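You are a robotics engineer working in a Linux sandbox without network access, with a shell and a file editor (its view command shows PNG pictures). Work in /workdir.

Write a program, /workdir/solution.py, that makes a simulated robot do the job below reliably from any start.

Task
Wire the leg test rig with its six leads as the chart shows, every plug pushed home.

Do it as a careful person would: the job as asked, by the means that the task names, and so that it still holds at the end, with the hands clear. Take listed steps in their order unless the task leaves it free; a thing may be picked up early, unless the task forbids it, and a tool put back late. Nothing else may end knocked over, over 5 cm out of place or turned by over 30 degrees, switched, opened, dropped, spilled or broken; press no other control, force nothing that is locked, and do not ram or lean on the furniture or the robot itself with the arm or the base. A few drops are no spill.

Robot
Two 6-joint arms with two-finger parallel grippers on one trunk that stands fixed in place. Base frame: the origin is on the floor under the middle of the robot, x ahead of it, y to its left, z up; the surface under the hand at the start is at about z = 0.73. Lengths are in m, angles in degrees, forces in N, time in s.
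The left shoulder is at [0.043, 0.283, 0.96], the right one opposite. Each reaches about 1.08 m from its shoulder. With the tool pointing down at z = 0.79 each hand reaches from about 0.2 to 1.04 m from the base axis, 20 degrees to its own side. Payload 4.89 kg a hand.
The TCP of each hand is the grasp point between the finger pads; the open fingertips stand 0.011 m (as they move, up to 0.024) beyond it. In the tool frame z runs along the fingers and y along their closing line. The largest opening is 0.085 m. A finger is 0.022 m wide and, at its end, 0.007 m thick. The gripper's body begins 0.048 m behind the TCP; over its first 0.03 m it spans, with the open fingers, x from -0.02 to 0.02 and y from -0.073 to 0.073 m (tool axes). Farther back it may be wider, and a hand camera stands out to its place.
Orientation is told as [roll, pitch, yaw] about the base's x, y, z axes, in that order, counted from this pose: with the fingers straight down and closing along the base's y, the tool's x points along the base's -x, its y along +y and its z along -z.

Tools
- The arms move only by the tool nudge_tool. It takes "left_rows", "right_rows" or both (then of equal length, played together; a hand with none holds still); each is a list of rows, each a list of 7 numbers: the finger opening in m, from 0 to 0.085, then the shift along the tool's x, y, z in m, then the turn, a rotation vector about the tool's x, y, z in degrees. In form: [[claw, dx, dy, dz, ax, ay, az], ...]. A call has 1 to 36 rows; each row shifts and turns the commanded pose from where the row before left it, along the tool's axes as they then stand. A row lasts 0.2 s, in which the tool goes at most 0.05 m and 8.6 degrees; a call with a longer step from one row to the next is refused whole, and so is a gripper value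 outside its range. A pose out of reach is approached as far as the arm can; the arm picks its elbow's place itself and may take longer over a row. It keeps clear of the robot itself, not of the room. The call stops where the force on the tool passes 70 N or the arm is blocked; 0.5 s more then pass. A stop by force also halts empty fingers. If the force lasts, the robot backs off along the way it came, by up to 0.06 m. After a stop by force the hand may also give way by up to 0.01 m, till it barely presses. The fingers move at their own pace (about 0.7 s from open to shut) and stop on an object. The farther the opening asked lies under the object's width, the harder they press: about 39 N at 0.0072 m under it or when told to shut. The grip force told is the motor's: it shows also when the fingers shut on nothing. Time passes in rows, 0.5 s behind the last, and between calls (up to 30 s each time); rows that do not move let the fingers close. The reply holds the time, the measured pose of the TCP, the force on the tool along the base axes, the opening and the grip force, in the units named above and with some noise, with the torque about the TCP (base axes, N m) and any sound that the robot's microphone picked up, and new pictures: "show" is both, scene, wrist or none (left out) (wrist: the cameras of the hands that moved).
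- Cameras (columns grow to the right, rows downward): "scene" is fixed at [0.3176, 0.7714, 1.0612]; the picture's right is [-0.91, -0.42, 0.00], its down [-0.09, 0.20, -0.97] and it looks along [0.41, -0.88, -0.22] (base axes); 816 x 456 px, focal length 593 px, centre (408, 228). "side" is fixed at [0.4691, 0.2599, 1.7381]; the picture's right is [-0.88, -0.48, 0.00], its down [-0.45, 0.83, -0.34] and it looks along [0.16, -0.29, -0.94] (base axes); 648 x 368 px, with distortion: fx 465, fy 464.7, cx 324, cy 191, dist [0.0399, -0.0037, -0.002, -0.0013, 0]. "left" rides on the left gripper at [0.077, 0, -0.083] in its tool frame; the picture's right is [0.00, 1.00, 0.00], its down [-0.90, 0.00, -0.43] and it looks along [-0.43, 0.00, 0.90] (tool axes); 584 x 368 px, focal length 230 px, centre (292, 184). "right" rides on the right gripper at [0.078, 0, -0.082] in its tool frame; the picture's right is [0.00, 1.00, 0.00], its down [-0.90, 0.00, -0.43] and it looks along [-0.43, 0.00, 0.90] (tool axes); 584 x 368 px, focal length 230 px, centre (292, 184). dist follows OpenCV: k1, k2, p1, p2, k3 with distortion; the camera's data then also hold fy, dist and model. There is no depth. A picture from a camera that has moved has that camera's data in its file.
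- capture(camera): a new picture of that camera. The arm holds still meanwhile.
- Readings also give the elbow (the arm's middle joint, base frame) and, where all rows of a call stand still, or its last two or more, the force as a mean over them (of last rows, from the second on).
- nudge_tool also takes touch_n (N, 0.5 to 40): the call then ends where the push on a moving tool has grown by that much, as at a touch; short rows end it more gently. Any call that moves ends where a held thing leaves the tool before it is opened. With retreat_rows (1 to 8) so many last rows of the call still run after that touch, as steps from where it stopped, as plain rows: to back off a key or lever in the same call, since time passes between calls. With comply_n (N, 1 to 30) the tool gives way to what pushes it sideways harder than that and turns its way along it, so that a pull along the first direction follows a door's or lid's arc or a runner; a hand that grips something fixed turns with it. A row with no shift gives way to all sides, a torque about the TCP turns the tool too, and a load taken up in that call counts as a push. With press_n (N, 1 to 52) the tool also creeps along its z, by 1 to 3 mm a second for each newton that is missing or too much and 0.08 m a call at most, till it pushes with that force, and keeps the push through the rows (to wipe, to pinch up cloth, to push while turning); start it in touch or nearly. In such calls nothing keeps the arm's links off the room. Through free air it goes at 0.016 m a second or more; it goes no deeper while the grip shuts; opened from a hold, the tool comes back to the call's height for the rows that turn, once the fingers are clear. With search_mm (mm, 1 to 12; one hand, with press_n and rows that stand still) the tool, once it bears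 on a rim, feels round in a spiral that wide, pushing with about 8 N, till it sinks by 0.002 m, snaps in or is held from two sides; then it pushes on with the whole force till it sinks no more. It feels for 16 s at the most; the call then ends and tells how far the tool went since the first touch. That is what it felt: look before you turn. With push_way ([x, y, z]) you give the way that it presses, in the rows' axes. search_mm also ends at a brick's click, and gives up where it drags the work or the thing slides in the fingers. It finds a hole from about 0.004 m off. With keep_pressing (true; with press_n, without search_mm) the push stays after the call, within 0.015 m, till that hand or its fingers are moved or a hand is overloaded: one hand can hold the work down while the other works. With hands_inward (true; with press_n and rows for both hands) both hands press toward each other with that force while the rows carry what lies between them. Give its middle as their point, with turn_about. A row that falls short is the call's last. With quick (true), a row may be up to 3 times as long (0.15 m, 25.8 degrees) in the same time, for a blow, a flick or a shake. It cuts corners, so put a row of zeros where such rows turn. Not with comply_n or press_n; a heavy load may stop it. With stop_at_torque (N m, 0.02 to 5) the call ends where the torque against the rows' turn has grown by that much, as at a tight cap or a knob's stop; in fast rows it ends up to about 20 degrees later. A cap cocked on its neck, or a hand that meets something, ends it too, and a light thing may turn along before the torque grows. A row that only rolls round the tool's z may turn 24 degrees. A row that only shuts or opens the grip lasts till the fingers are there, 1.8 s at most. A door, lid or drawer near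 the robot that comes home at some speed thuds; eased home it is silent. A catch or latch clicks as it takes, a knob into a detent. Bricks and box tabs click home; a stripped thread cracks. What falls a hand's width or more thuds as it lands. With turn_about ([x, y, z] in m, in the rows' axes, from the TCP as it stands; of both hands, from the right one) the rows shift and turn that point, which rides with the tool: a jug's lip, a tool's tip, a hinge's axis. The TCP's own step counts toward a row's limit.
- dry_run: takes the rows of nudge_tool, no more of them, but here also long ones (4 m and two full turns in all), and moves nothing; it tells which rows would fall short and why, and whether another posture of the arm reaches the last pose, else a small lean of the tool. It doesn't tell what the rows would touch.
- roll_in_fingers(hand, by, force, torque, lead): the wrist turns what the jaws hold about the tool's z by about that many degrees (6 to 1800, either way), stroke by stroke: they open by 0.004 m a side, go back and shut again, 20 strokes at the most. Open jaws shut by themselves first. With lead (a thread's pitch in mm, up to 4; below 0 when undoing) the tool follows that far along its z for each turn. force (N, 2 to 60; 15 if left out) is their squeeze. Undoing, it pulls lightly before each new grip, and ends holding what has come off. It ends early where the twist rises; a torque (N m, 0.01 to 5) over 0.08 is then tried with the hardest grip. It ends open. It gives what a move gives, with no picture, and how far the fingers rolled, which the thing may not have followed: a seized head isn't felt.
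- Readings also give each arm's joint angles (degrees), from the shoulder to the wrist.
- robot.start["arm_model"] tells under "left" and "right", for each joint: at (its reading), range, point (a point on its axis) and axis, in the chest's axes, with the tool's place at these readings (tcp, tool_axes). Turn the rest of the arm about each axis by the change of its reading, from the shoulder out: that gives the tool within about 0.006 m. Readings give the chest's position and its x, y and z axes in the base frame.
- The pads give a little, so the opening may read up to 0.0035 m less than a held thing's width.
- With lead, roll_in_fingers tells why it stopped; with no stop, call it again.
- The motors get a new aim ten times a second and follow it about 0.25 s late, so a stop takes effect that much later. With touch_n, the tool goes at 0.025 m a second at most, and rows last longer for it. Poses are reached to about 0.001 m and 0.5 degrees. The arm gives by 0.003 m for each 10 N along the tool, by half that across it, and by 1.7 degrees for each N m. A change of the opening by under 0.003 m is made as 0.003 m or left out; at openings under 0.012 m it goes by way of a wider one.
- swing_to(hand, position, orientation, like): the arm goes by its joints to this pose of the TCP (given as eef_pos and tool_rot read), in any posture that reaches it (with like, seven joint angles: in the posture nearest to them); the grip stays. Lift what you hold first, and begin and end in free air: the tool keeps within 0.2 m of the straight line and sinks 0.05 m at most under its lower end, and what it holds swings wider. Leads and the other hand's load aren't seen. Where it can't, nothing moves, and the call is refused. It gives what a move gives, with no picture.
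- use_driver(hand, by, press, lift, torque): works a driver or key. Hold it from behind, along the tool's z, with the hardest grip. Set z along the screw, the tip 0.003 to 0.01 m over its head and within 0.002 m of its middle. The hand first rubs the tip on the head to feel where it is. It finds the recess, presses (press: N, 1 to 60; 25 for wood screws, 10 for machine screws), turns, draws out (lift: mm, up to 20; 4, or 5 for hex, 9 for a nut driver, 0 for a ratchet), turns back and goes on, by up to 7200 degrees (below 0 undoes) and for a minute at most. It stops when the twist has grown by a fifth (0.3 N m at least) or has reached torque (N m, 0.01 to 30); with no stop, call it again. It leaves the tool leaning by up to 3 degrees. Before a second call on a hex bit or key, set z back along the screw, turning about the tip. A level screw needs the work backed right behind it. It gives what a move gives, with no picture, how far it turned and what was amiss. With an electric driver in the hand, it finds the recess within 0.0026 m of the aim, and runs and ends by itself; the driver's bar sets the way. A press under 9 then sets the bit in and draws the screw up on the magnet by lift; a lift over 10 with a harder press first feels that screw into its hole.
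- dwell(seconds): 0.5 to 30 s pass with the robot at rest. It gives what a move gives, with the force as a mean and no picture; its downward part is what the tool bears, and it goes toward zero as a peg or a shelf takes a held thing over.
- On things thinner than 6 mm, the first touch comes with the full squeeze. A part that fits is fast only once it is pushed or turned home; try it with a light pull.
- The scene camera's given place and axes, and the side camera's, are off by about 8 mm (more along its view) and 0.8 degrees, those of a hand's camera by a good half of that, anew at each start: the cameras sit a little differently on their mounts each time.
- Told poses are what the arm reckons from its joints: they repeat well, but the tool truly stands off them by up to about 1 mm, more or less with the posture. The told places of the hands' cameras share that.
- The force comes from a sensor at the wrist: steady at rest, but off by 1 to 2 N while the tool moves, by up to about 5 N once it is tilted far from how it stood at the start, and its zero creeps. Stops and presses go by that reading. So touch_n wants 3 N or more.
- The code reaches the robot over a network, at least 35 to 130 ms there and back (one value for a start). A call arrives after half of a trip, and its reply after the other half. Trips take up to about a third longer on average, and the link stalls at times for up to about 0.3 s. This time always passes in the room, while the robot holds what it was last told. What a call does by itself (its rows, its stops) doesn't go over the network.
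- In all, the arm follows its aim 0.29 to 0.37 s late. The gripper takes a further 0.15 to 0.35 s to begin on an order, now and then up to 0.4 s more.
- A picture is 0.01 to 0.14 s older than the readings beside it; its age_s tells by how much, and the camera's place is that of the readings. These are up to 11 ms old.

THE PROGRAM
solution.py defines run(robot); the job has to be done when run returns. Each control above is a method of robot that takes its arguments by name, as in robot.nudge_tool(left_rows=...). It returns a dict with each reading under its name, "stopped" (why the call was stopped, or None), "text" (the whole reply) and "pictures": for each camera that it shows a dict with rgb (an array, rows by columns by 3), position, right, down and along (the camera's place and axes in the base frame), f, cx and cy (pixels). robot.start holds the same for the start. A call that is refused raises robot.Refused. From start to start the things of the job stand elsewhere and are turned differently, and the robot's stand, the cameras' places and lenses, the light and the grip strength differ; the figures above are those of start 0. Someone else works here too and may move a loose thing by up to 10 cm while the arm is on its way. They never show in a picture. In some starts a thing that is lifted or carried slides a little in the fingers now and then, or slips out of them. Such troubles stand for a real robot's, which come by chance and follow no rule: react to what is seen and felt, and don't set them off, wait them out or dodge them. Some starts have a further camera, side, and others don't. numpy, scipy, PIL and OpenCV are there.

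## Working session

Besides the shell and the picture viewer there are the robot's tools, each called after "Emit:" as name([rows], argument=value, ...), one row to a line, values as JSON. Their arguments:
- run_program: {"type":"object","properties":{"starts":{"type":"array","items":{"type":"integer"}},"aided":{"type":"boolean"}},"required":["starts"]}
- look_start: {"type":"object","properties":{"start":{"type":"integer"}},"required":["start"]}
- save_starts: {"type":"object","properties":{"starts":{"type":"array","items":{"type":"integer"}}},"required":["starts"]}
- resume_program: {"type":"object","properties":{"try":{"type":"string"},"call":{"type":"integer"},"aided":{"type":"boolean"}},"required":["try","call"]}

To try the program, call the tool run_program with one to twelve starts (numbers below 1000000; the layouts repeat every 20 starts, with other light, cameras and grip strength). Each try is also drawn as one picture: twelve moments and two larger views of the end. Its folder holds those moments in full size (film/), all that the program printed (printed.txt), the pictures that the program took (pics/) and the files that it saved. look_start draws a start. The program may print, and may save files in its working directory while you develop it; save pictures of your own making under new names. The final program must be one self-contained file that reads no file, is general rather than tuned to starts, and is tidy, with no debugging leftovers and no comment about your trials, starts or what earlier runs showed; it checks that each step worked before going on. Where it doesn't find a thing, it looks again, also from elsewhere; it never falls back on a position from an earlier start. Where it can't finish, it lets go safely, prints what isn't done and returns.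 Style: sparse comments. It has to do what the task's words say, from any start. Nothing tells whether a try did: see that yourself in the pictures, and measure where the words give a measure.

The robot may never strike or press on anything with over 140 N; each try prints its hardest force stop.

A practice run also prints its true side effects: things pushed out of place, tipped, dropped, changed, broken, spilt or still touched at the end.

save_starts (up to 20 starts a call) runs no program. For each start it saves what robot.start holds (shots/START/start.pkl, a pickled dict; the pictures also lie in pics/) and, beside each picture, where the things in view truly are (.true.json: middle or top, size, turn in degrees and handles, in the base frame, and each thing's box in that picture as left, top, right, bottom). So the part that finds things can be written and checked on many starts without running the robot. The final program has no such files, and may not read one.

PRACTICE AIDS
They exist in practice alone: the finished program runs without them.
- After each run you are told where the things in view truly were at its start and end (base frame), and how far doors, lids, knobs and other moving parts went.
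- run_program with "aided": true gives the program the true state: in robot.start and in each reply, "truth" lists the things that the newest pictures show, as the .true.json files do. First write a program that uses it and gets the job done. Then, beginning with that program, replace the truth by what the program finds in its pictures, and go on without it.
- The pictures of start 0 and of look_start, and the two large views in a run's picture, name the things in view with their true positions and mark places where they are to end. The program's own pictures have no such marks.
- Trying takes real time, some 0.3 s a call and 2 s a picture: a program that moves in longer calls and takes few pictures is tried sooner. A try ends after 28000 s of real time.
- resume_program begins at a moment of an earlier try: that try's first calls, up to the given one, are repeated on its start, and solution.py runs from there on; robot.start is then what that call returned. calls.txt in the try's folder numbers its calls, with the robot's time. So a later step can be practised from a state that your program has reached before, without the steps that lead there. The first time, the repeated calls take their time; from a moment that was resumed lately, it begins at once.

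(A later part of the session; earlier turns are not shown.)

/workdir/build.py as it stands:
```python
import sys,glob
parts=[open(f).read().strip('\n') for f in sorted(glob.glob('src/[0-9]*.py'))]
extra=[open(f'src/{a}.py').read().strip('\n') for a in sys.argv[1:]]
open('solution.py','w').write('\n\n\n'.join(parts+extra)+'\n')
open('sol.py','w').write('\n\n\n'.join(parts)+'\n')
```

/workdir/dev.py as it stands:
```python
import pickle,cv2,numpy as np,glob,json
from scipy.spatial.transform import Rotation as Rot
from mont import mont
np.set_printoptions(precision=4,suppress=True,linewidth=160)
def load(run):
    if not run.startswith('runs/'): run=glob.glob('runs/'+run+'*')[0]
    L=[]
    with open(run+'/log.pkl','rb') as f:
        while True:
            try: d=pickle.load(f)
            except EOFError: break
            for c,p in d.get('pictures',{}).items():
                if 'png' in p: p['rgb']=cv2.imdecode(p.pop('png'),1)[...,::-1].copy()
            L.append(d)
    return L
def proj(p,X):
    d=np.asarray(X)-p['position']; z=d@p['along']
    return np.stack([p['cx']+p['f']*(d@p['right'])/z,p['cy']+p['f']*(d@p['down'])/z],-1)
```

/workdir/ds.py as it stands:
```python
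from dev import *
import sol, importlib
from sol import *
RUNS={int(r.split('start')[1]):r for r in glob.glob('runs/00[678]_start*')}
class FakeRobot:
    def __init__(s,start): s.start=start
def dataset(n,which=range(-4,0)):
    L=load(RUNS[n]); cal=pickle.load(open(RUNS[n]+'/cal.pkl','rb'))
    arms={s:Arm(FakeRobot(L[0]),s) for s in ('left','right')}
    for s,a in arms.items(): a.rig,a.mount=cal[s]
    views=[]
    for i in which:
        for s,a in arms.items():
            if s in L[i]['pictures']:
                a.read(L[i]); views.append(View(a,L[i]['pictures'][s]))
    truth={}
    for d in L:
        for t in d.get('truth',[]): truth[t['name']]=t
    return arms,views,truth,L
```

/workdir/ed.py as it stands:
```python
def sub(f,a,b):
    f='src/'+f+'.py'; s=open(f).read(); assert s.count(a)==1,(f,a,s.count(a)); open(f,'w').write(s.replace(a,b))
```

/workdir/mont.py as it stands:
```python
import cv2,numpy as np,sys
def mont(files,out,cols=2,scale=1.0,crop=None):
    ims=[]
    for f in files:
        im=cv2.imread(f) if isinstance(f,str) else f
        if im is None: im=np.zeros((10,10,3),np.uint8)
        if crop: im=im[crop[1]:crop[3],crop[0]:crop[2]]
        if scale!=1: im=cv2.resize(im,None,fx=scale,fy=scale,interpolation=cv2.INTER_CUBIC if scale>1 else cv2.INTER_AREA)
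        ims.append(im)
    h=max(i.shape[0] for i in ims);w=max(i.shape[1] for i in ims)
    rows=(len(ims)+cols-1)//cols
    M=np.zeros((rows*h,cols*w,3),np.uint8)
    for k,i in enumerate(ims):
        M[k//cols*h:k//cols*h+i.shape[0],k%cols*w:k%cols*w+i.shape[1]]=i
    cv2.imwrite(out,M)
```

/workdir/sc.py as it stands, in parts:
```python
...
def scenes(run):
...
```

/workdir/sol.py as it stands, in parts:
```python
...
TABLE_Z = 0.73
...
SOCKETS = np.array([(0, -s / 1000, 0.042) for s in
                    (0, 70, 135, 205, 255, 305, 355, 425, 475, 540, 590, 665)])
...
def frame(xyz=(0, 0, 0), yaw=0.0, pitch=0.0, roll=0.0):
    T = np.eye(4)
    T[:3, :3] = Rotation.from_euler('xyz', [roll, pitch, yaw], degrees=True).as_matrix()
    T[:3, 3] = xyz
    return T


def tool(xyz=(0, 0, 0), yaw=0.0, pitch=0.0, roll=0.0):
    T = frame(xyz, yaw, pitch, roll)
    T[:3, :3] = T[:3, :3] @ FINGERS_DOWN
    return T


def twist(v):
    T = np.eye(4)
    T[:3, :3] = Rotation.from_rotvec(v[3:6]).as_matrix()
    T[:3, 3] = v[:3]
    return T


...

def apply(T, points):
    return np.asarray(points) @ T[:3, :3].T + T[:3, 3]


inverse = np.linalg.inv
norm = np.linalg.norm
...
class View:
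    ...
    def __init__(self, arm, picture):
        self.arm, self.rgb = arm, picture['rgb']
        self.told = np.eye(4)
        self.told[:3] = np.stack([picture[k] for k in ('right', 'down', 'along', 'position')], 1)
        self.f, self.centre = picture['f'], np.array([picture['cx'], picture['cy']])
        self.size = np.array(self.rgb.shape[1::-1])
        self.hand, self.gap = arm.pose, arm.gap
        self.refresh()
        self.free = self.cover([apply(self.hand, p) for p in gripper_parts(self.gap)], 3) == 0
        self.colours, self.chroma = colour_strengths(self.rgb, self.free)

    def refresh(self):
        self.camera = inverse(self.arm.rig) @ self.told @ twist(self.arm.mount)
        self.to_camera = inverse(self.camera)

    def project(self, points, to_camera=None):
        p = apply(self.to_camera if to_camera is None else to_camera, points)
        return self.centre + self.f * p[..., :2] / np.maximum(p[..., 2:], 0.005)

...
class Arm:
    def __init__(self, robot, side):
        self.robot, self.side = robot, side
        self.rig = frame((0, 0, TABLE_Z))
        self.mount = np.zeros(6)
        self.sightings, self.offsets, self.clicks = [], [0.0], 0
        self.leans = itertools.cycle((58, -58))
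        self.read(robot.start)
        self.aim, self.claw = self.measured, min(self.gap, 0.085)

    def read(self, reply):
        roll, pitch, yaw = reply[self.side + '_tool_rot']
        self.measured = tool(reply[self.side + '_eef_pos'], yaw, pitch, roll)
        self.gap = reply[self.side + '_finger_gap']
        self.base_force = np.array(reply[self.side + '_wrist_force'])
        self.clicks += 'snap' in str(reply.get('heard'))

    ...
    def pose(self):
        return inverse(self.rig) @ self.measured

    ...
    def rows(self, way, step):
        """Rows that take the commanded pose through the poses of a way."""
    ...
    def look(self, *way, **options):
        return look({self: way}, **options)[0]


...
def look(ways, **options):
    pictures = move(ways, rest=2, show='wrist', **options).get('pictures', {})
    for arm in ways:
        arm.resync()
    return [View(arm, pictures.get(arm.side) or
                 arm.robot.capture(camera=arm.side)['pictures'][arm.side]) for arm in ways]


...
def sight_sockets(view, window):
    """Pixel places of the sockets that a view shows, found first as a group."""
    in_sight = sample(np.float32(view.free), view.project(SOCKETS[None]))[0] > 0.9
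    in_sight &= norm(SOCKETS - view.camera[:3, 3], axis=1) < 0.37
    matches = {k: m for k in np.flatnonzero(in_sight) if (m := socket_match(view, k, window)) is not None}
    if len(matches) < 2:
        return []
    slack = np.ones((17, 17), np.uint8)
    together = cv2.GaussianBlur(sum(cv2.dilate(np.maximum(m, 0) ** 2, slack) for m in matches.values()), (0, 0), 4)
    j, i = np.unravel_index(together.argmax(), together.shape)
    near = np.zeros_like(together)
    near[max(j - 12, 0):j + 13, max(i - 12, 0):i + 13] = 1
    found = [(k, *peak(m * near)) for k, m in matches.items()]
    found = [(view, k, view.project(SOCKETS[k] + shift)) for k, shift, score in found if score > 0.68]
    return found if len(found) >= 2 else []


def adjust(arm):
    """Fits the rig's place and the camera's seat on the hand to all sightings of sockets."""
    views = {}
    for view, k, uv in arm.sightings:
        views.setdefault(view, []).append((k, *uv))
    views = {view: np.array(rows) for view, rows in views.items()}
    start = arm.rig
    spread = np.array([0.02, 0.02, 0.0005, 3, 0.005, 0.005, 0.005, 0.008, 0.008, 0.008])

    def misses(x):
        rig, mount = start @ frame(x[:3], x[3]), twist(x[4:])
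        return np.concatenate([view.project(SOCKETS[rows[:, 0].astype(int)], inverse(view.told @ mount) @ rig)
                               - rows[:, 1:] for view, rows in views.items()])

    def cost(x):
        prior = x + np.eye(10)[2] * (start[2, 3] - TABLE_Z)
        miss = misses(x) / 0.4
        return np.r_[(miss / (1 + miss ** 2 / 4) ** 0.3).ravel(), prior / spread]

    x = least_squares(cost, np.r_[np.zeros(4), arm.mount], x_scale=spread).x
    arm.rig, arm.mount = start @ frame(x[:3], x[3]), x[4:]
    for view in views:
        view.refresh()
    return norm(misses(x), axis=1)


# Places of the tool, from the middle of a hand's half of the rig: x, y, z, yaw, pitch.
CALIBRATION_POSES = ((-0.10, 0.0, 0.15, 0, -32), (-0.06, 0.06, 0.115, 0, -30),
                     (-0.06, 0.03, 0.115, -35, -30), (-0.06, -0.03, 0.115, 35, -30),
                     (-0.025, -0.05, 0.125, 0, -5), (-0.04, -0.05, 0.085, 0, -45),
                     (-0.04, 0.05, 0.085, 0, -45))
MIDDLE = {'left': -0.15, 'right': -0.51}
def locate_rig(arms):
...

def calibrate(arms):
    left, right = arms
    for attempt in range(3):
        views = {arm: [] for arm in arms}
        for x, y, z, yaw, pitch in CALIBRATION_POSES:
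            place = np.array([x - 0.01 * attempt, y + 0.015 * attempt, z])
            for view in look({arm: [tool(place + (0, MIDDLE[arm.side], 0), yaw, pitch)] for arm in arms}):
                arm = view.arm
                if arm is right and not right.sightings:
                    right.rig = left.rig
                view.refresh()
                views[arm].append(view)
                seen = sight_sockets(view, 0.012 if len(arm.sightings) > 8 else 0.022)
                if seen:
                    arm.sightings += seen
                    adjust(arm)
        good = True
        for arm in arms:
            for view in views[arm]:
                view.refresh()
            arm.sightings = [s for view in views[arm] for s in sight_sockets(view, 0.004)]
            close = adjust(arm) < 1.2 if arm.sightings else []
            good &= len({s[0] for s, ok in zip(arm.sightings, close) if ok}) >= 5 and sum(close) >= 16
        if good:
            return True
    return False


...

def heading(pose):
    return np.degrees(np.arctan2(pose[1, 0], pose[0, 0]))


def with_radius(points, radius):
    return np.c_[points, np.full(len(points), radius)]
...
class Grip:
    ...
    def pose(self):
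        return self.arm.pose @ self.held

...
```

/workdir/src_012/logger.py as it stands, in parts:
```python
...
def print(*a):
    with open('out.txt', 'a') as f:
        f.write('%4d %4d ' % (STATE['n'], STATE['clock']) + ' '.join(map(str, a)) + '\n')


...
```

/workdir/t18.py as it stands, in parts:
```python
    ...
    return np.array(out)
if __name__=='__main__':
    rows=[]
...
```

```bash
cd /workdir && for s in 60 66 70; do echo == $s; grep -E "MOVE|MEND|FAULT|UNSURE|HEARD|TOW|click|stopped|Trace" runs/015_start$s/out.txt | sed -E 's/ +/ /g; s/\[ ?-?[0-9]+\. -0.00[^]]*\]//; s/\(array.*//; s/yellow //; s/\[.Y.*//; s/\(right hand.*got//' | head -48 | awk '{ $2=""; printf "%s;", $0 }' | cut -c1-2300; echo; done; python3 - <<'E'
from dev import *
L=load('015_start66')
for i,d in enumerate(L):
    if d.get('stopped') and 'as much as was asked' not in d['stopped']:
        print(i,d['stopped'][:200],{k:v for k,v in d['args'].items() if 'rows' not in k},[len(v) for k,v in d['args'].items() if 'rows' in k],L[i-1]['right_eef_pos'],L[i-1]['right_tool_rot'],d['right_eef_pos'],d['right_tool_rot'],d['right_finger_gap'])
E
```

```text
== 60
14  MOVE [-0.086 -0.651 0.006] -27 -> 10 0.1;27  click 1;32  FAULT wrong 11 9;33  MOVE [-0.104 -0.699 0.007] -62 -> 9 0.5;46  click 1;51  MEND 10 True 0.0;58  HEARD pop;68  MOVE [-0.036 -0.441 0.006] -31 -> 10 0.3;81  click 1;86  UNSURE [2, 2, 2, 6] [-1, -1, -1, -1, -3, -3, -11, -19, -1, -1, -11, -19];94  UNSURE [2, 2, 2, 6] [-1, -1, -2, -2, -4, -4, -20, -10, -1, -1, -10, -20];102  UNSURE [2, 2, 2, 6] [-1, -1, -2, -2, -4, -4, -21, -11, -1, -1, -11, -21];103  MOVE [-0.057 -0.533 0.01 ] 35 -> 11 6.6;103  TOW? 6.6 20.1;109  carry stopped in row 7 0.0167 [-0.4 3.3 -0.6];110  carry stopped in row 7 0.0167 [ 3.5 -0.2 -0.6];113  HEARD pop;118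  UNSURE [2, 2, 2, 5] [-1, -1, -1, -1, -4, -4, 0, -1, -1, -13, -13];126  UNSURE [2, 2, 2, 5] [-2, -2, -2, -2, -4, -4, 0, -1, -1, -13, -13];134  UNSURE [2, 2, 2, 5] [-1, -1, -2, -2, -4, -4, 0, -1, -1, -14, -14];135  MOVE [-0.087 -0.417 0.012] 64 -> 8 0.6;147  UNSURE [2, 2, 2, 5] [-1, -1, -1, -1, -3, -3, 0, -1, -1, -9, -9];155  UNSURE [2, 2, 2, 5] [-2, -2, -2, -2, -4, -4, 0, -1, -1, -9, -9];163  UNSURE [2, 2, 2, 5] [-1, -1, -2, -2, -4, -4, 0, -1, -1, -9, -9];164  MOVE [-0.087 -0.416 0.011] 64 -> 8 1.9;179  MOVE [-0.093 -0.554 0.009] -11 -> 11 0.2;193  UNSURE [2, 2, 2, 6] [-1, -1, -1, -1, -3, -3, -33, -2, -2, -13, -13, -33];202  MOVE [-0.125 -0.627 0.008] -29 -> 11 2.5;202  TOW? 2.5 3.6;213  MOVE [-0.124 -0.613 0.01 ] -12 -> 11 6.3;213  TOW? 6.3 2.9;222  UNSURE [2, 2, 2, 6] [-1, -1, -1, -1, -4, -4, -69, -2, -2, -12, -69, -12];231  MOVE [-0.124 -0.61 0.008] 1 -> 11 6.3;231  TOW? 6.3 3.7;241  UNSURE [2, 2, 2, 6] [-1, -1, -1, -1, -3, -3, -74, -2, -2, -11, -11, -74];250  MOVE [-0.122 -0.609 0.007] -178 -> 11 10.2;250  TOW? 10.2 1.3;259  UNSURE [2, 2, 2, 6] [-1, -1, -1, -1, -4, -4, -70, -3, -3, -70, -13, -13];268  MOVE [-0.136 -0.604 0.009] 19 -> 11 2.9;268  TOW? 2.9 3.4;279  UNSURE [2, 2, 2, 6] [-1, -1, -1, -1, -4, -4, -73, -3, -3, -11, -11, -73];288  MOVE [-0.138 -0.62 0.009] 44 -> 11 0.8;302  UNSURE [2, 2, 2, 6] [-1, -1, -1, -1, -3, -3, -13, -19, -29, -29, -13, -19];311  MOVE [-0.161 -0.559 0.01 ] 26 -> 11 0.5;326  MOVE [-0.161 -0.54 0.011] 26 -> 11 0.1;341  MOVE [-0.159 -0.554 0.01 ] 19 -> 11 2.4;356  MOVE [-0.168 -0.54 0.01 ] 29 -> 11 1.4;370  UNSURE [2, 2, 2, 6] [-1, -1, -1, -1, -3, -3, -12, -31, -20, -31, -12, -20];

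== 66
14  MOVE [-0.158 -0.51 0.007] 9 -> 8 0.0;27  click 1;32  FAULT wrong 9 7;33  MOVE [-0.105 -0.576 0.006] -62 -> 7 0.5;46  click 1;51  MEND 8 True 0.0;58  HEARD pop;68  MOVE [-0.034 -0.351 0.006] 9 -> 8 0.0;81  click 1;86  UNSURE [2, 2, 2, 6] [-1, -1, -1, -1, -3, -3, -20, -5, 0, 0, -5, -20];94  MEND 7 False 0.0;105  click 0;111  MOVE [-0.031 -0.44 0.008] 51 -> 9 8.1;111  TOW? 8.1 8.6;122  UNSURE [2, 2, 2, 6] [0, 0, -1, -1, -3, -3, -20, -6, 0, 0, -6, -20];130  UNSURE [2, 2, 2, 6] [-1, -1, -1, -1, -5, -5, -6, -16, 0, 0, -6, -16];138  UNSURE [2, 2, 2, 6] [-1, -1, -1, -1, -5, -5, -6, -19, 0, 0, -19, -6];138  MEND 8 False 0.0;149  click 0;155  MOVE [-0.17 -0.433 0.009] -27 -> 9 6.3;155  TOW? 6.3 13.9;170  UNSURE [2, 2, 2, 6] [-1, -1, -1, -1, -4, -4, -5, -18, 0, 0, -18, -5];178  UNSURE [2, 2, 2, 6] [-1, -1, -2, -2, -4, -4, -17, -5, 0, 0, -5, -17];186  UNSURE [2, 2, 2, 6] [0, 0, -1, -1, -4, -4, -4, -17, 0, 0, -17, -4];187  MOVE [-0.022 -0.472 0.006] 34 -> 6 7.5;187  TOW? 7.5 9.9;198  UNSURE [2, 2, 2, 6] [-1, -1, -1, -1, -3, -3, -19, -6, 0, 0, -6, -19];206  UNSURE [2, 2, 2, 6] [-1, -1, -1, -1, -4, -4, -19, -6, 0, 0, -6, -19];215  MOVE [-0.187 -0.497 0.009] -2 -> 6 6.3;215  TOW? 6.3 9.5;247  UNSURE [2, 2, 2, 6] [-1, -1, -1, -1, -3, -3, -17, -6, 0, 0, -6, -17];255  UNSURE [2, 2, 2, 6] [-1, -1, -2, -2, -4, -4, -16, -5, 0, 0, -5, -16];263  UNSURE [2, 2, 2, 6] [0, 0, -1, -1, -4, -4, -16, -5, 0, 0, -16, -5];264  MOVE [-0.167 -0.377 0.009] 32 -> 6 6.4;264  TOW? 6.4 5.4;275  UNSURE [2, 2, 2, 6] [-1, -1, -1, -1, -3, -3, -16, -3, 0, 0, -3, -16];284  MOVE [-0.045 -0.36 0.011] -78 -> 6 10.3;284  TOW? 10.3 12.7;296  MOVE [-0.083 -0.363 0.01 ] -67 -> 6 6.8;296  TOW? 6.8 13.9;312  MOVE [-0.171 -0.463 0.008] 27 -> 6 6.3;312  TOW? 6.3 11.6;328  MOVE [-0.165 -0.499 0.008] 36 -> 6 6.4;328  TOW?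 6.4 11.7;335  carry stopped in row 13 (right hand): the held thing left the tool; the commanded pose is now the measured one 0.0 [-1.1 0.4 -0.6];343  MOVE [-0.171 -0.424 0.008] -8 -> 6 6.3;343  TOW? 6.3 6.4;354  MOVE [-0.026 -0.501 0.007] -5 -> 9 6.3;

== 70
13  UNSURE [1, 1, 0, 3] [0, 0, -14, -14, 0];21  UNSURE [1, 1, 0, 4] [0, 0, -7, -7, -74, -74];29  UNSURE [1, 1, 0, 3] [0, 0, 0, -50, -50];30  MOVE [-0.116 -0.627 0.007] 11 -> 10 0.0;45  click 0;50  UNSURE [1, 1, 0, 3] [0, 0, -44, 0, -44];58  UNSURE [1, 1, 0, 3] [0, 0, -30, -30, 0];66  UNSURE [1, 1, 0, 2] [0, 0, -55, -55];67  MOVE [-0.175 -0.524 0.006] -159 -> 9 3.1;67  TOW? 3.1 2.7;77  UNSURE [1, 1, 0, 3] [0, 0, -44, 0, -44];85  UNSURE [1, 1, 0, 3] [0, 0, -39, -39, 0];93  UNSURE [1, 1, 0, 2] [0, 0, -50, -50];94  MOVE [-0.174 -0.524 0.006] -160 -> 9 3.2;94  TOW? 3.2 2.7;104  UNSURE [1, 1, 0, 3] [0, 0, -43, 0, -43];112  UNSURE [1, 1, 0, 3] [0, 0, -41, -41, 0];120  UNSURE [1, 1, 0, 2] [0, 0, -55, -55];121  MOVE [-0.177 -0.527 0.006] -162 -> 9 3.2;121  TOW? 3.2 4.3;131  UNSURE [1, 1, 0, 2] [0, 0, -79, -79];139  UNSURE [1, 1, 0, 3] [0, 0, -44, -44, 0];147  UNSURE [1, 1, 0, 2] [0, 0, -76, -76];148  MOVE [-0.182 -0.532 0.006] 15 -> 9 0.0;179  UNSURE [1, 1, 0, 3] [0, 0, -43, 0, -43];187  UNSURE [1, 1, 0, 4] [0, 0, -31, -31, -66, -66];195  UNSURE [1, 1, 0, 2] [0, 0, -79, -79];196  MOVE [-0.157 -0.526 0.006] 1 -> 9 0.0;227  UNSURE [1, 1, 0, 3] [0, 0, -43, 0, -43];235  UNSURE [1, 1, 0, 4] [0, 0, -41, -55, -41, -55];243  UNSURE [1, 1, 0, 2] [0, 0, -75, -75];244  MOVE [-0.157 -0.523 0.006] 0 -> 9 1.3;275  UNSURE [1, 1, 0, 3] [0, 0, -43, -43, 0];283  UNSURE [1, 1, 0, 4] [0, 0, -40, -56, -40, -56];291  UNSURE [1, 1, 0, 2] [0, 0, -75, -75];292  MOVE [-0.153 -0.529 0.006] -5 -> 9 2.6;292  TOW? 2.6 1.8;302  UNSURE [1, 1, 0, 3] [0, 0,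 -42, -42, 0];310  UNSURE [1, 1, 0, 4] [0, 0, -41, -57, -41, -57];318  UNSURE [1, 1, 0, 2] [0, 0, -76, -76];319  MOVE [-0.153 -0.529 0.005] -5 -> 9 2.6;319  TOW? 2.6 2.3;329  UNSURE [1, 1, 0, 3] [0, 0, -43, -43, 0];337  UNSURE [1, 1, 0, 4] [0, 0, -40, -56, -40, -56];345  UNSURE [1, 1, 0, 2] [0, 0, -78, -78];346  MOVE [-0.153 -0.529 0.006] -5 -> 9 2.6;346  TOW? 2.6 2.3;356  UNSURE [1, 1, 0, 3] [0, 0, -43, -43, 0];

335 stopped in row 13 (right hand): the held thing left the tool; the commanded pose is now the measured one {'show': 'none', 'touch_n': 6.5} [13] [0.5355, -0.2057, 0.7583] [-0.2, -10.0, 34.8] [0.5317, -0.2062, 0.778] [58.1, -5.3, -8.3] 0.0
541 stopped in row 1 (right hand): the force on the tool passed its limit at 70 N (the readings are from after the stop); the commanded pose is now the measured one {'show': 'none'} [1] [0.594, -0.2579, 0.764] [0.2, -9.0, 45.5] [0.5942, -0.2576, 0.7683] [0.2, -9.3, 45.3] 0.0141
608 stopped in row 1 (right hand): the held thing left the tool; the commanded pose is now the measured one {'show': 'wrist'} [2] [0.5298, -0.1656, 0.763] [0.0, -9.8, -37.3] [0.53, -0.1654, 0.7634] [-0.1, -9.8, -37.3] 0.0141
672 stopped in row 1 (right hand): the force on the tool passed its limit at 128 N (the readings are from after the stop); the commanded pose is now the measured one {'show': 'none'} [1] [0.5949, -0.2516, 0.7633] [0.0, 4.4, 10.5] [0.5968, -0.2512, 0.7701] [0.2, 4.4, 10.6] 0.0
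```

```bash
cd /workdir && mkdir -p keep && python3 - <<'E'
import pickle,cv2,numpy as np
from mont import mont
L=[]
with open('runs/015_start70/log.pkl','rb') as f, open('/tmp/l70.pkl','wb') as g:
    for i in range(31):
        d=pickle.load(f); pickle.dump(d,g); L.append(d)
ims=[cv2.imdecode(L[n]['pictures'][s]['png'],1)[::-1,::-1] for n,s in ((10,'left'),(11,'left'),(11,'right'),(12,'right'))]
mont(ims,'v/a.png',2)
S=pickle.load(open('runs/015_start70/scenes.pkl','rb')); print(S['n'],S['cal'])
E
du -sh runs; df -h /workdir | tail -1
```

```text
13 {'left': (array([[ 9.99999759e-01, -6.94772843e-04,  0.00000000e+00,
         8.10266227e-01],
       [ 6.94772843e-04,  9.99999759e-01,  0.00000000e+00,
         3.01862787e-01],
       [ 0.00000000e+00,  0.00000000e+00,  1.00000000e+00,
         7.29435508e-01],
       [ 0.00000000e+00,  0.00000000e+00,  0.00000000e+00,
         1.00000000e+00]]), array([-0.00452539, -0.00019521,  0.00885844, -0.00263132, -0.00562172,
       -0.00072407])), 'right': (array([[ 0.99999839, -0.0017964 ,  0.        ,  0.8091064 ],
       [ 0.0017964 ,  0.99999839,  0.        ,  0.34968715],
       [ 0.        ,  0.        ,  1.        ,  0.72979077],
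       [ 0.        ,  0.        ,  0.        ,  1.        ]]), array([ 2.62271741e-03,  2.95447877e-03, -1.56850399e-02,  4.12527966e-04,
        1.33304134e-03, -6.13501441e-05]))}
8.6G	runs
/dev/vda        252G   11G   71G  14% /
```

View /workdir/v/a.png

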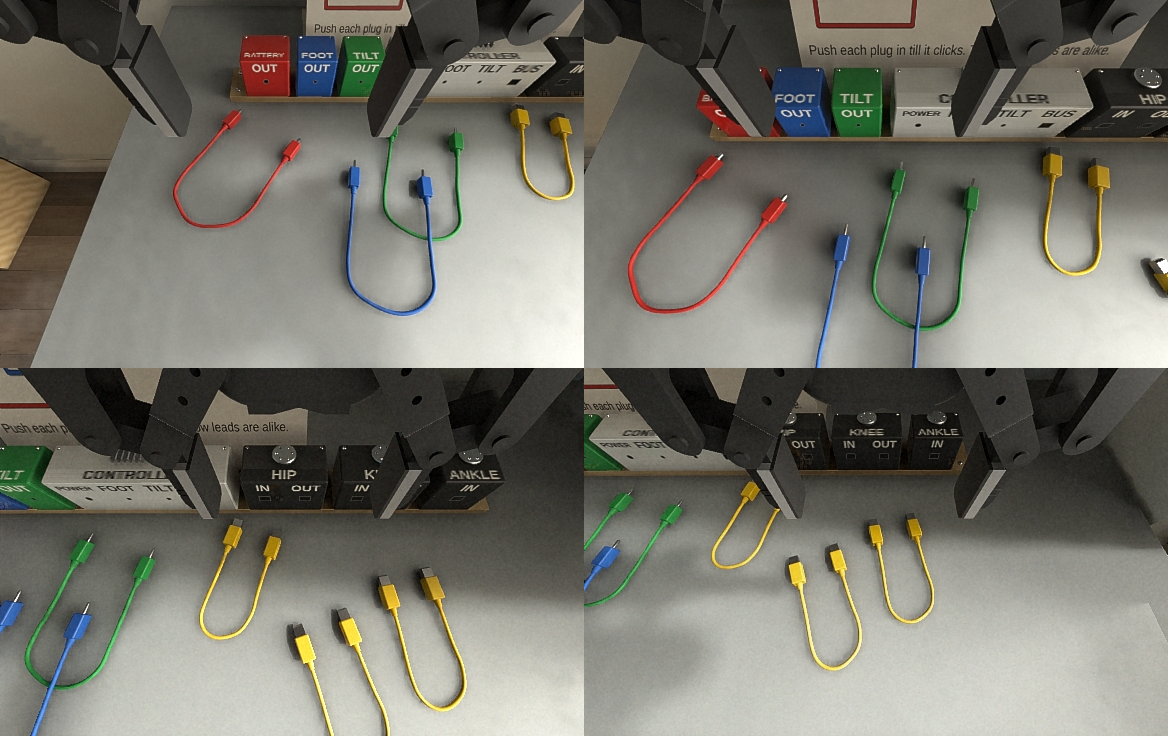

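```bash
cd /workdir && cat > t20.py <<'E'
# extract first 9 calls of every run -> /tmp/cal/START.pkl
import pickle,glob,os
os.makedirs('keep/cal',exist_ok=True)
for d in sorted(glob.glob('runs/0[0-9][0-9]*')):
    if d<'runs/009' or not os.path.exists(d+'/log.pkl'): continue
    o='keep/cal/%s.pkl'%d.split('start')[1]
    if os.path.exists(o): continue
    L=[]
    with open(d+'/log.pkl','rb') as f:
        for i in range(14):
            try: L.append(pickle.load(f))
            except EOFError: break
    pickle.dump(L,open(o,'wb'))
E
python3 t20.py; ls keep/cal | wc -l; cat > t21.py <<'E'
# replay calibration offline
from ds import *
import sol,sys
def loadcal(n):
    L=pickle.load(open(f'keep/cal/{n}.pkl','rb'))
    for d in L:
        for p in d['pictures'].values(): p['rgb']=cv2.imdecode(p.pop('png'),1)[...,::-1].copy()
    return L
class Replay:
    def __init__(s,L): s.L=L; s.start=L[0]; s.i=0
    def nudge_tool(s,**k):
        s.i+=1
        if s.i>8: raise StopIteration
        return s.L[s.i]
def replay(n,verbose=False):
    r=Replay(loadcal(n)); arms=Arm(r,'left'),Arm(r,'right')
    adj=sol.adjust
    def loud(arm,*a,**k):
        m=adj(arm,*a,**k); v=arm.sightings[-1][0]
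        print(r.i,arm.side,[int(s[1]) for s in arm.sightings if s[0] is v],arm.rig[:3,3],round(heading(arm.rig),2),(arm.mount*1000).round(1),m.max().round(1),(m<1.2).sum()); return m
    if verbose: sol.adjust=loud
    try:
        ok=sol.locate_rig(arms); rough=arms[0].rig.copy()
        if verbose: print('rough',rough[:3,3],heading(rough))
        ok=ok and sol.calibrate(arms)
    except StopIteration: ok=False
    sol.adjust=adj
    return ok,arms,rough
if __name__=='__main__':
    if len(sys.argv)>1: print(replay(sys.argv[1],True)[0])
    else:
        for n in sorted(int(f.split('/')[-1][:-4]) for f in glob.glob('keep/cal/*')):
            ok,(l,r),rough=replay(n); D=inverse(l.rig)@r.rig; Q=inverse(l.rig)@rough
            print(n,int(ok),'LR',(D[:3,3]*1000).round(1),round(heading(D),2),'rough',(Q[:2,3]*1000).round(0),round(heading(Q),1),len(l.sightings),len(r.sightings),(l.mount*1000).round(0),(r.mount*1000).round(0))
E
python3 t21.py 70
```

```text
48
rough [0.808 0.309 0.73 ] 0.0
2 left [1, 2, 3, 4, 5, 6] [0.8018 0.3073 0.73  ] 0.33 [ 0.1 -2.9  2.3  1.8 -2.  -2.7] 0.1 6
2 right [4, 5] [0.8194 0.3368 0.73  ] -1.29 [-1.9  3.1 -3.3 -2.   4.5  4.9] 0.3 2
3 left [0, 1, 2, 3, 4] [0.8024 0.3071 0.73  ] 0.18 [ 0.1 -3.7  2.2 -1.8 -2.7 -1.9] 0.3 11
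3 right [4, 5] [0.8204 0.3449 0.7299] -0.49 [-0.2  7.1 -5.5 -0.7  4.3  1.5] 0.2 4
4 left [1, 2, 3, 4] [0.8098 0.3024 0.73  ] 0.35 [-5.2  0.2  8.4 -3.4 -0.1 -3.5] 0.3 15
4 right [8, 10] [0.8109 0.3483 0.7299] 0.07 [  1.9   3.3 -13.3  -3.3   2.4  -0.9] 0.4 6
5 left [1, 2, 3, 4] [0.81  0.302 0.73 ] 0.26 [-5.1  0.4  8.6 -2.8 -2.5 -2.5] 0.4 19
5 right [8, 10] [0.8097 0.3497 0.7299] 0.04 [  2.4   2.5 -15.6  -2.1   1.9   0.8] 0.2 8
6 left [1, 2, 3, 4, 5, 6] [0.8104 0.302  0.73  ] 0.08 [-4.7  0.4  8.4 -2.4 -4.3 -0.9] 0.6 25
6 right [8, 10] [0.8094 0.3497 0.73  ] 0.07 [  2.4   2.6 -15.8  -1.9   1.8   0.6] 0.3 10
7 left [1, 2, 3, 4, 5, 6] [0.8104 0.302  0.7296] 0.03 [-4.3 -0.1  8.8 -2.8 -6.2 -0.4] 0.6 31
7 right [8, 10] [0.8097 0.3496 0.73  ] 0.04 [  2.7   2.9 -15.8  -0.8   0.7   0.9] 0.3 12
8 left [0, 1, 2, 3, 4] [0.8103 0.302  0.7295] 0.05 [-4.2 -0.1  8.9 -2.3 -6.3 -0.7] 0.6 36
8 right [5, 8, 10] [0.8091 0.3497 0.7298] 0.11 [  2.4   2.9 -15.5  -0.1   2.3   0.1] 0.4 15
8 left [0, 1, 2, 3, 4] [0.8103 0.3019 0.7294] 0.04 [-4.5 -0.2  8.9 -2.6 -5.6 -0.7] 0.6 41
8 right [5, 8, 10] [0.8091 0.3497 0.7298] 0.1 [  2.6   3.  -15.7   0.4   1.3  -0.1] 0.6 18
True
```

```bash
cd /workdir && python3 - <<'E'
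s=open('src/40_rig.py').read()
i=s.index('def adjust(arm):'); j=s.index('# Places of the tool, from the middle')
s=s[:i]+'''def adjust(arm, sightings, expected, doubt):
    """Fits the rig's place and the camera's seat on the hand to sightings of sockets; gives those that fit."""
    views = {}
    for view, k, uv in sightings:
        views.setdefault(view, []).append((k, *uv))
    views = {view: np.array(rows) for view, rows in views.items()}
    spread = np.array([doubt, doubt, 0.0005, 100 * doubt, 0.005, 0.005, 0.008, 0.008, 0.008, 0.008])

    def misses(x):
        rig, mount = expected @ frame(x[:3], x[3]), twist(x[4:])
        return np.concatenate([view.project(SOCKETS[rows[:, 0].astype(int)], inverse(view.told @ mount) @ rig)
                               - rows[:, 1:] for view, rows in views.items()])

    def cost(x):
        prior = x + np.eye(10)[2] * (expected[2, 3] - TABLE_Z)
        miss = misses(x) / 0.4
        return np.r_[(miss / (1 + miss ** 2 / 4) ** 0.3).ravel(), prior / spread]

    now = inverse(expected) @ arm.rig
    x = least_squares(cost, np.r_[now[:3, 3], heading(now), arm.mount], x_scale=spread).x
    arm.rig, arm.mount = expected @ frame(x[:3], x[3]), x[4:]
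    return [sighting for sighting, miss in zip(sightings, norm(misses(x), axis=1)) if miss < 1.2]


def settle(arm, views, expected, doubt):
    """Calibrates a hand's camera; sockets look alike, so the best of several first guesses counts."""
    found = []
    for depth, first in ((0, 0), (-0.01, 1), (0.01, 1), (0, 4)):
        arm.rig, arm.mount, sightings = expected, np.eye(6)[2] * depth, []
        for view in views[first:] + views[:first]:
            if seen := sight_sockets(view, 0.012 if len(sightings) > 8 else 0.02):
                sightings += seen
                adjust(arm, sightings, expected, doubt)
        sightings = [s for view in views for s in sight_sockets(view, 0.004)]
        sightings = sightings and adjust(arm, sightings, expected, doubt)
        if norm((arm.rig - expected)[:3, 3]) < 2.5 * doubt:
            found.append((sightings, arm.rig, arm.mount))
    sightings, arm.rig, arm.mount = max(found, key=lambda f: len(f[0]), default=([], expected, np.zeros(6)))
    return len({view for view, _, _ in sightings}) >= 5 and len(sightings) >= 20


'''+s[j:]
i=s.index('def calibrate(arms):')
s=s[:i]+'''def calibrate(arms):
    left, right = arms
    for attempt in range(3):
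        views = []
        for x, y, z, yaw, pitch in CALIBRATION_POSES:
            place = np.array([x - 0.01 * attempt, y + 0.015 * attempt, z])
            views += look({arm: [tool(place + (0, MIDDLE[arm.side], 0), yaw, pitch)] for arm in arms})
        if settle(left, views[::2], left.rig, 0.015) and settle(right, views[1::2], left.rig, 0.002):
            return True
    return False
'''
s=s.replace('''    """Pixel places of the sockets that a view shows, found first as a group."""
''','''    """Pixel places of the sockets that a view shows, found first as a group."""
    view.refresh()
''')
open('src/40_rig.py','w').write(s)
from ed import sub
sub('30_arm','self.sightings, self.offsets, self.clicks = [], [0.0], 0','self.offsets, self.clicks = [0.0], 0')
sub('55_scene','''def heading(pose):
    return np.degrees(np.arctan2(pose[1, 0], pose[0, 0]))


''','')
sub('10_base','''def apply(T, points):''','''def heading(pose):
    return np.degrees(np.arctan2(pose[1, 0], pose[0, 0]))


def apply(T, points):''')
E
cat > t21.py <<'E'
# replay calibration offline: t21.py [noise scale] [starts...]
from ds import *
import sol,sys,time
from multiprocessing import Pool
cv2.setNumThreads(1)
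def loadcal(n):
    L=pickle.load(open(f'keep/cal/{n}.pkl','rb'))
    for d in L:
        for p in d['pictures'].values(): p['rgb']=cv2.imdecode(p.pop('png'),1)[...,::-1].copy()
    return L
class Replay:
    def __init__(s,L): s.L=L; s.start=L[0]; s.i=0
    def nudge_tool(s,**k):
        s.i+=1
        if s.i>8: raise StopIteration
        return s.L[s.i]
def replay(a):
    n,scale=a; L=loadcal(n); rng=np.random.default_rng(n+1000*int(scale*10))
    for side in ('left','right'):
        E=twist(scale*rng.normal(size=6)*[.003,.003,.007,.006,.006,.006])
        for d in L[1:]:
            p=d['pictures'].get(side)
            if p:
                T=np.eye(4); T[:3]=np.stack([p[k] for k in ('right','down','along','position')],1); T=T@E
                for i,k in enumerate(('right','down','along','position')): p[k]=T[:3,i]
    r=Replay(L); arms=l,rr=Arm(r,'left'),Arm(r,'right'); counts=[]
    adj=sol.adjust
    def loud(arm,s,*a):
        m=adj(arm,s,*a)
        if len(s)<=last[0] or len(s)==0: pass
        counts.append((arm.side[0],len(m))); return m
    last=[0]; sol.adjust=loud; t=time.time(); rough=np.eye(4)
    try:
        ok=sol.locate_rig(arms); rough=l.rig.copy(); ok=ok and sol.calibrate(arms)
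    except StopIteration: ok=False
    sol.adjust=adj
    D=inverse(l.rig)@rr.rig; Q=inverse(l.rig)@rough
    best={s:max([c for a,c in counts if a==s],default=0) for s in 'lr'}
    return n,ok,(D[:3,3]*1000),heading(D),Q[:2,3]*1000,heading(Q),best['l'],best['r'],l.mount*1000,rr.mount*1000,time.time()-t,l.rig[:2,3]*1000
if __name__=='__main__':
    scale=float(sys.argv[1]); ns=[int(a) for a in sys.argv[2:]] or sorted(int(f.split('/')[-1][:-4]) for f in glob.glob('keep/cal/*'))
    with Pool(2) as p: R=p.map(replay,[(n,scale) for n in ns])
    for r in R:
        off=(r[11]-[10,0]+25)%50-25
        if not r[1] or len(ns)<5 or norm(r[2])>3.5 or min(r[6:8])<28 or abs(off).max()>2.5: print(r[0],r[1],r[2].round(1),round(r[3],2),r[4].round(0),round(r[5],1),r[6],r[7],r[8].round(0),r[9].round(0),off.round(1))
    G=[r for r in R if r[1]]; print(len(G),'/',len(R),'time',np.mean([r[10] for r in R]).round(1))
    for name,i in (('LR',2),('LRyaw',3),('rough',4),('roughyaw',5),('ml',8),('mr',9)): print(name,'std',np.std([r[i] for r in G],0).round(2),'max',np.max(np.abs([r[i] for r in G]),0).round(1))
    print('counts',np.percentile([r[6:8] for r in G],[0,10,50],axis=0).T)
E
python3 build.py logger; OMP_NUM_THREADS=1 timeout 570 python3 t21.py 0
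```

```text
46 True [-3.3  1.8 -0.5] 0.2 [-1. -5.] -0.9 41 40 [ 3.  3. -2.  1.  2.  0.] [-1. -3.  7. -3. -4.  6.] [ 0.7 -1.4]
55 True [ 3.7 -0.5 -0.1] -0.2 [-3. -1.] -0.2 41 43 [-4.  1.  5. -2.  8.  7.] [ 2. -0. -8. -0. -2.  2.] [-2.4  0.2]
48 / 48 time 6.1
LR std [1.42 1.35 0.34] max [3.7 2.6 0.7]
LRyaw std 0.08 max 0.2
rough std [6.67 3.75] max [17.3  9.1]
roughyaw std 0.79 max 2.0
ml std [2.64 2.8  4.84 5.51 5.28 4.31] max [ 5.5  6.1 11.6 13.  13.5 12.8]
mr std [2.8  3.21 5.55 5.5  4.56 5.4 ] max [ 6.6  7.9 15.9 16.5 10.8 14.3]
counts [[40. 41. 41.]
 [40. 41. 43.]]
```

```bash
cd /workdir && python3 - <<'E'
from ed import sub
sub('40_rig','< 2.5 * doubt:','< 0.01 + 2 * doubt:')
sub('40_rig','return len({view for view, _, _ in sightings}) >= 5 and len(sightings) >= 20','return len(sightings) >= 25')
E
python3 build.py logger; OMP_NUM_THREADS=1 timeout 570 python3 t21.py 1.5
```

```text
39 False [20.8  3.5  0.1] -2.68 [21.  3.] -2.7 4 0 [ -6.   0.   3.   4. -18. -14.] [0. 0. 0. 0. 0. 0.] [-7.7 -0.9]
46 True [-3.3  1.8 -0.5] 0.2 [-18.  -3.] 2.1 41 40 [ -0.   6.  -9. -19.  -2. -11.] [  2. -10.  21.  -2.   2.   9.] [ 0.7 -1.4]
50 False [14.3 -2.   0.1] -1.33 [14. -2.] -1.3 3 0 [-5.  9. -9.  4. -7. -4.] [0. 0. 0. 0. 0. 0.] [-22.8   8.2]
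55 True [ 3.6 -0.5 -0.1] -0.2 [15. -3.] -0.2 40 43 [-1. -6. 15.  9.  4.  6.] [ 13.  -4. -19.   6.   1.   2.] [-2.3  0.2]
59 False [13.4 -3.   0.1] -0.44 [13. -3.] -0.4 4 0 [ -1.   2. -19.   3.  -4.  -3.] [0. 0. 0. 0. 0. 0.] [24.6 10.9]
45 / 48 time 5.8
LR std [1.42 1.39 0.34] max [3.6 2.6 0.7]
LRyaw std 0.08 max 0.2
rough std [12.02  7.83] max [31.8 17. ]
roughyaw std 1.35 max 3.0
ml std [ 6.05  5.25 12.06  9.3   8.75 11.23] max [14.9 12.5 32.2 24.6 19.6 37.1]
mr std [ 5.51  6.12 10.85 10.52  9.42 10.33] max [13.2 12.7 20.7 32.5 22.5 23.8]
counts [[40. 41. 41.]
 [40. 41. 43.]]
```

```bash
cd /workdir && python3 - <<'E'
from dev import *
L=load('015_start66')
ims=[]
for n in (538,542,669,673):
    while 'right' not in L[n]['pictures']: n+=1
    im=L[n]['pictures']['right']['rgb'][::-1,::-1,::-1][20:280,162:422]
    im=cv2.resize(im,None,fx=1.7,fy=1.7,interpolation=cv2.INTER_CUBIC); cv2.putText(im,str(n),(5,20),0,0.6,(255,255,255),2); ims.append(im)
mont(ims,'v/a.png',4)
for n in (540,541,542,671,672,673): print(n,L[n]['right_eef_pos'],L[n]['right_wrist_force'],L[n]['right_finger_gap'])
E
awk '($1>=536 && $1<=543)||($1>=667 && $1<=674)' runs/015_start66/out.txt | cut -c1-150; cp v/a.png v/b.png; python3 sc.py 015_start66 R 30-135
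```

```text
540 [0.594, -0.2579, 0.764] [-0.2, 0.1, 0.5] 0.0318
541 [0.5942, -0.2576, 0.7683] [-2.1, 0.0, 5.6] 0.0141
542 [0.5945, -0.2575, 0.7684] [-1.0, 0.6, 5.6] 0.0141
671 [0.5949, -0.2516, 0.7633] [0.1, -0.8, 0.1] 0.0326
672 [0.5968, -0.2512, 0.7701] [2.2, 0.2, 4.8] 0.0
673 [0.5952, -0.2504, 0.7698] [-0.7, 0.8, 7.3] 0.0
 536 1522 scene 12 [(7, -0.9), (8, -0.6)]
 537 1534 MOVE yellow [-0.111 -0.553  0.009] 45 -> 6 [-10.     -0.002   0.016   0.005   0.4  ] 0.8 ['Y6:1.5', 'Y9:7.2', 'Y10:0.8']
 538 1536   hover 0.42 [0.5 0.2 0. ]
 540 1540   down False [ 0.1 -0.6  0. ] [-0.2  0.1  0.5]
 542 1542   gap 0.0141 [-1.   0.6  5.6]
 542 1542   held 0.16 [1.8 0.6 0. ]
 543 1545   carry stopped in row 1 (right hand): the force on the tool changed by as much as was asked; the commanded pose now lies on the row's line,
 667 1891 scene 12 [(7, -0.9), (8, -0.5)]
 668 1903 MOVE yellow [-0.116 -0.551  0.009] 8 -> 6 [ 0.    -0.002  0.016  0.005  0.8  ] 3.4 ['Y6:4.1', 'Y9:8.5', 'Y10:0.8']
 668 1903   TOW? 3.4 6.7 (array([-0.09 , -0.517,  0.026]), array([-0.092, -0.487,  0.032]))
 669 1905   hover 0.58 [ 1.1 -0.3 -0.1]
 671 1909   down False [ 0.4 -0.   0.4] [ 0.1 -0.8  0.1]
 673 1911   gap 0.0 [-0.7  0.8  7.3]
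```

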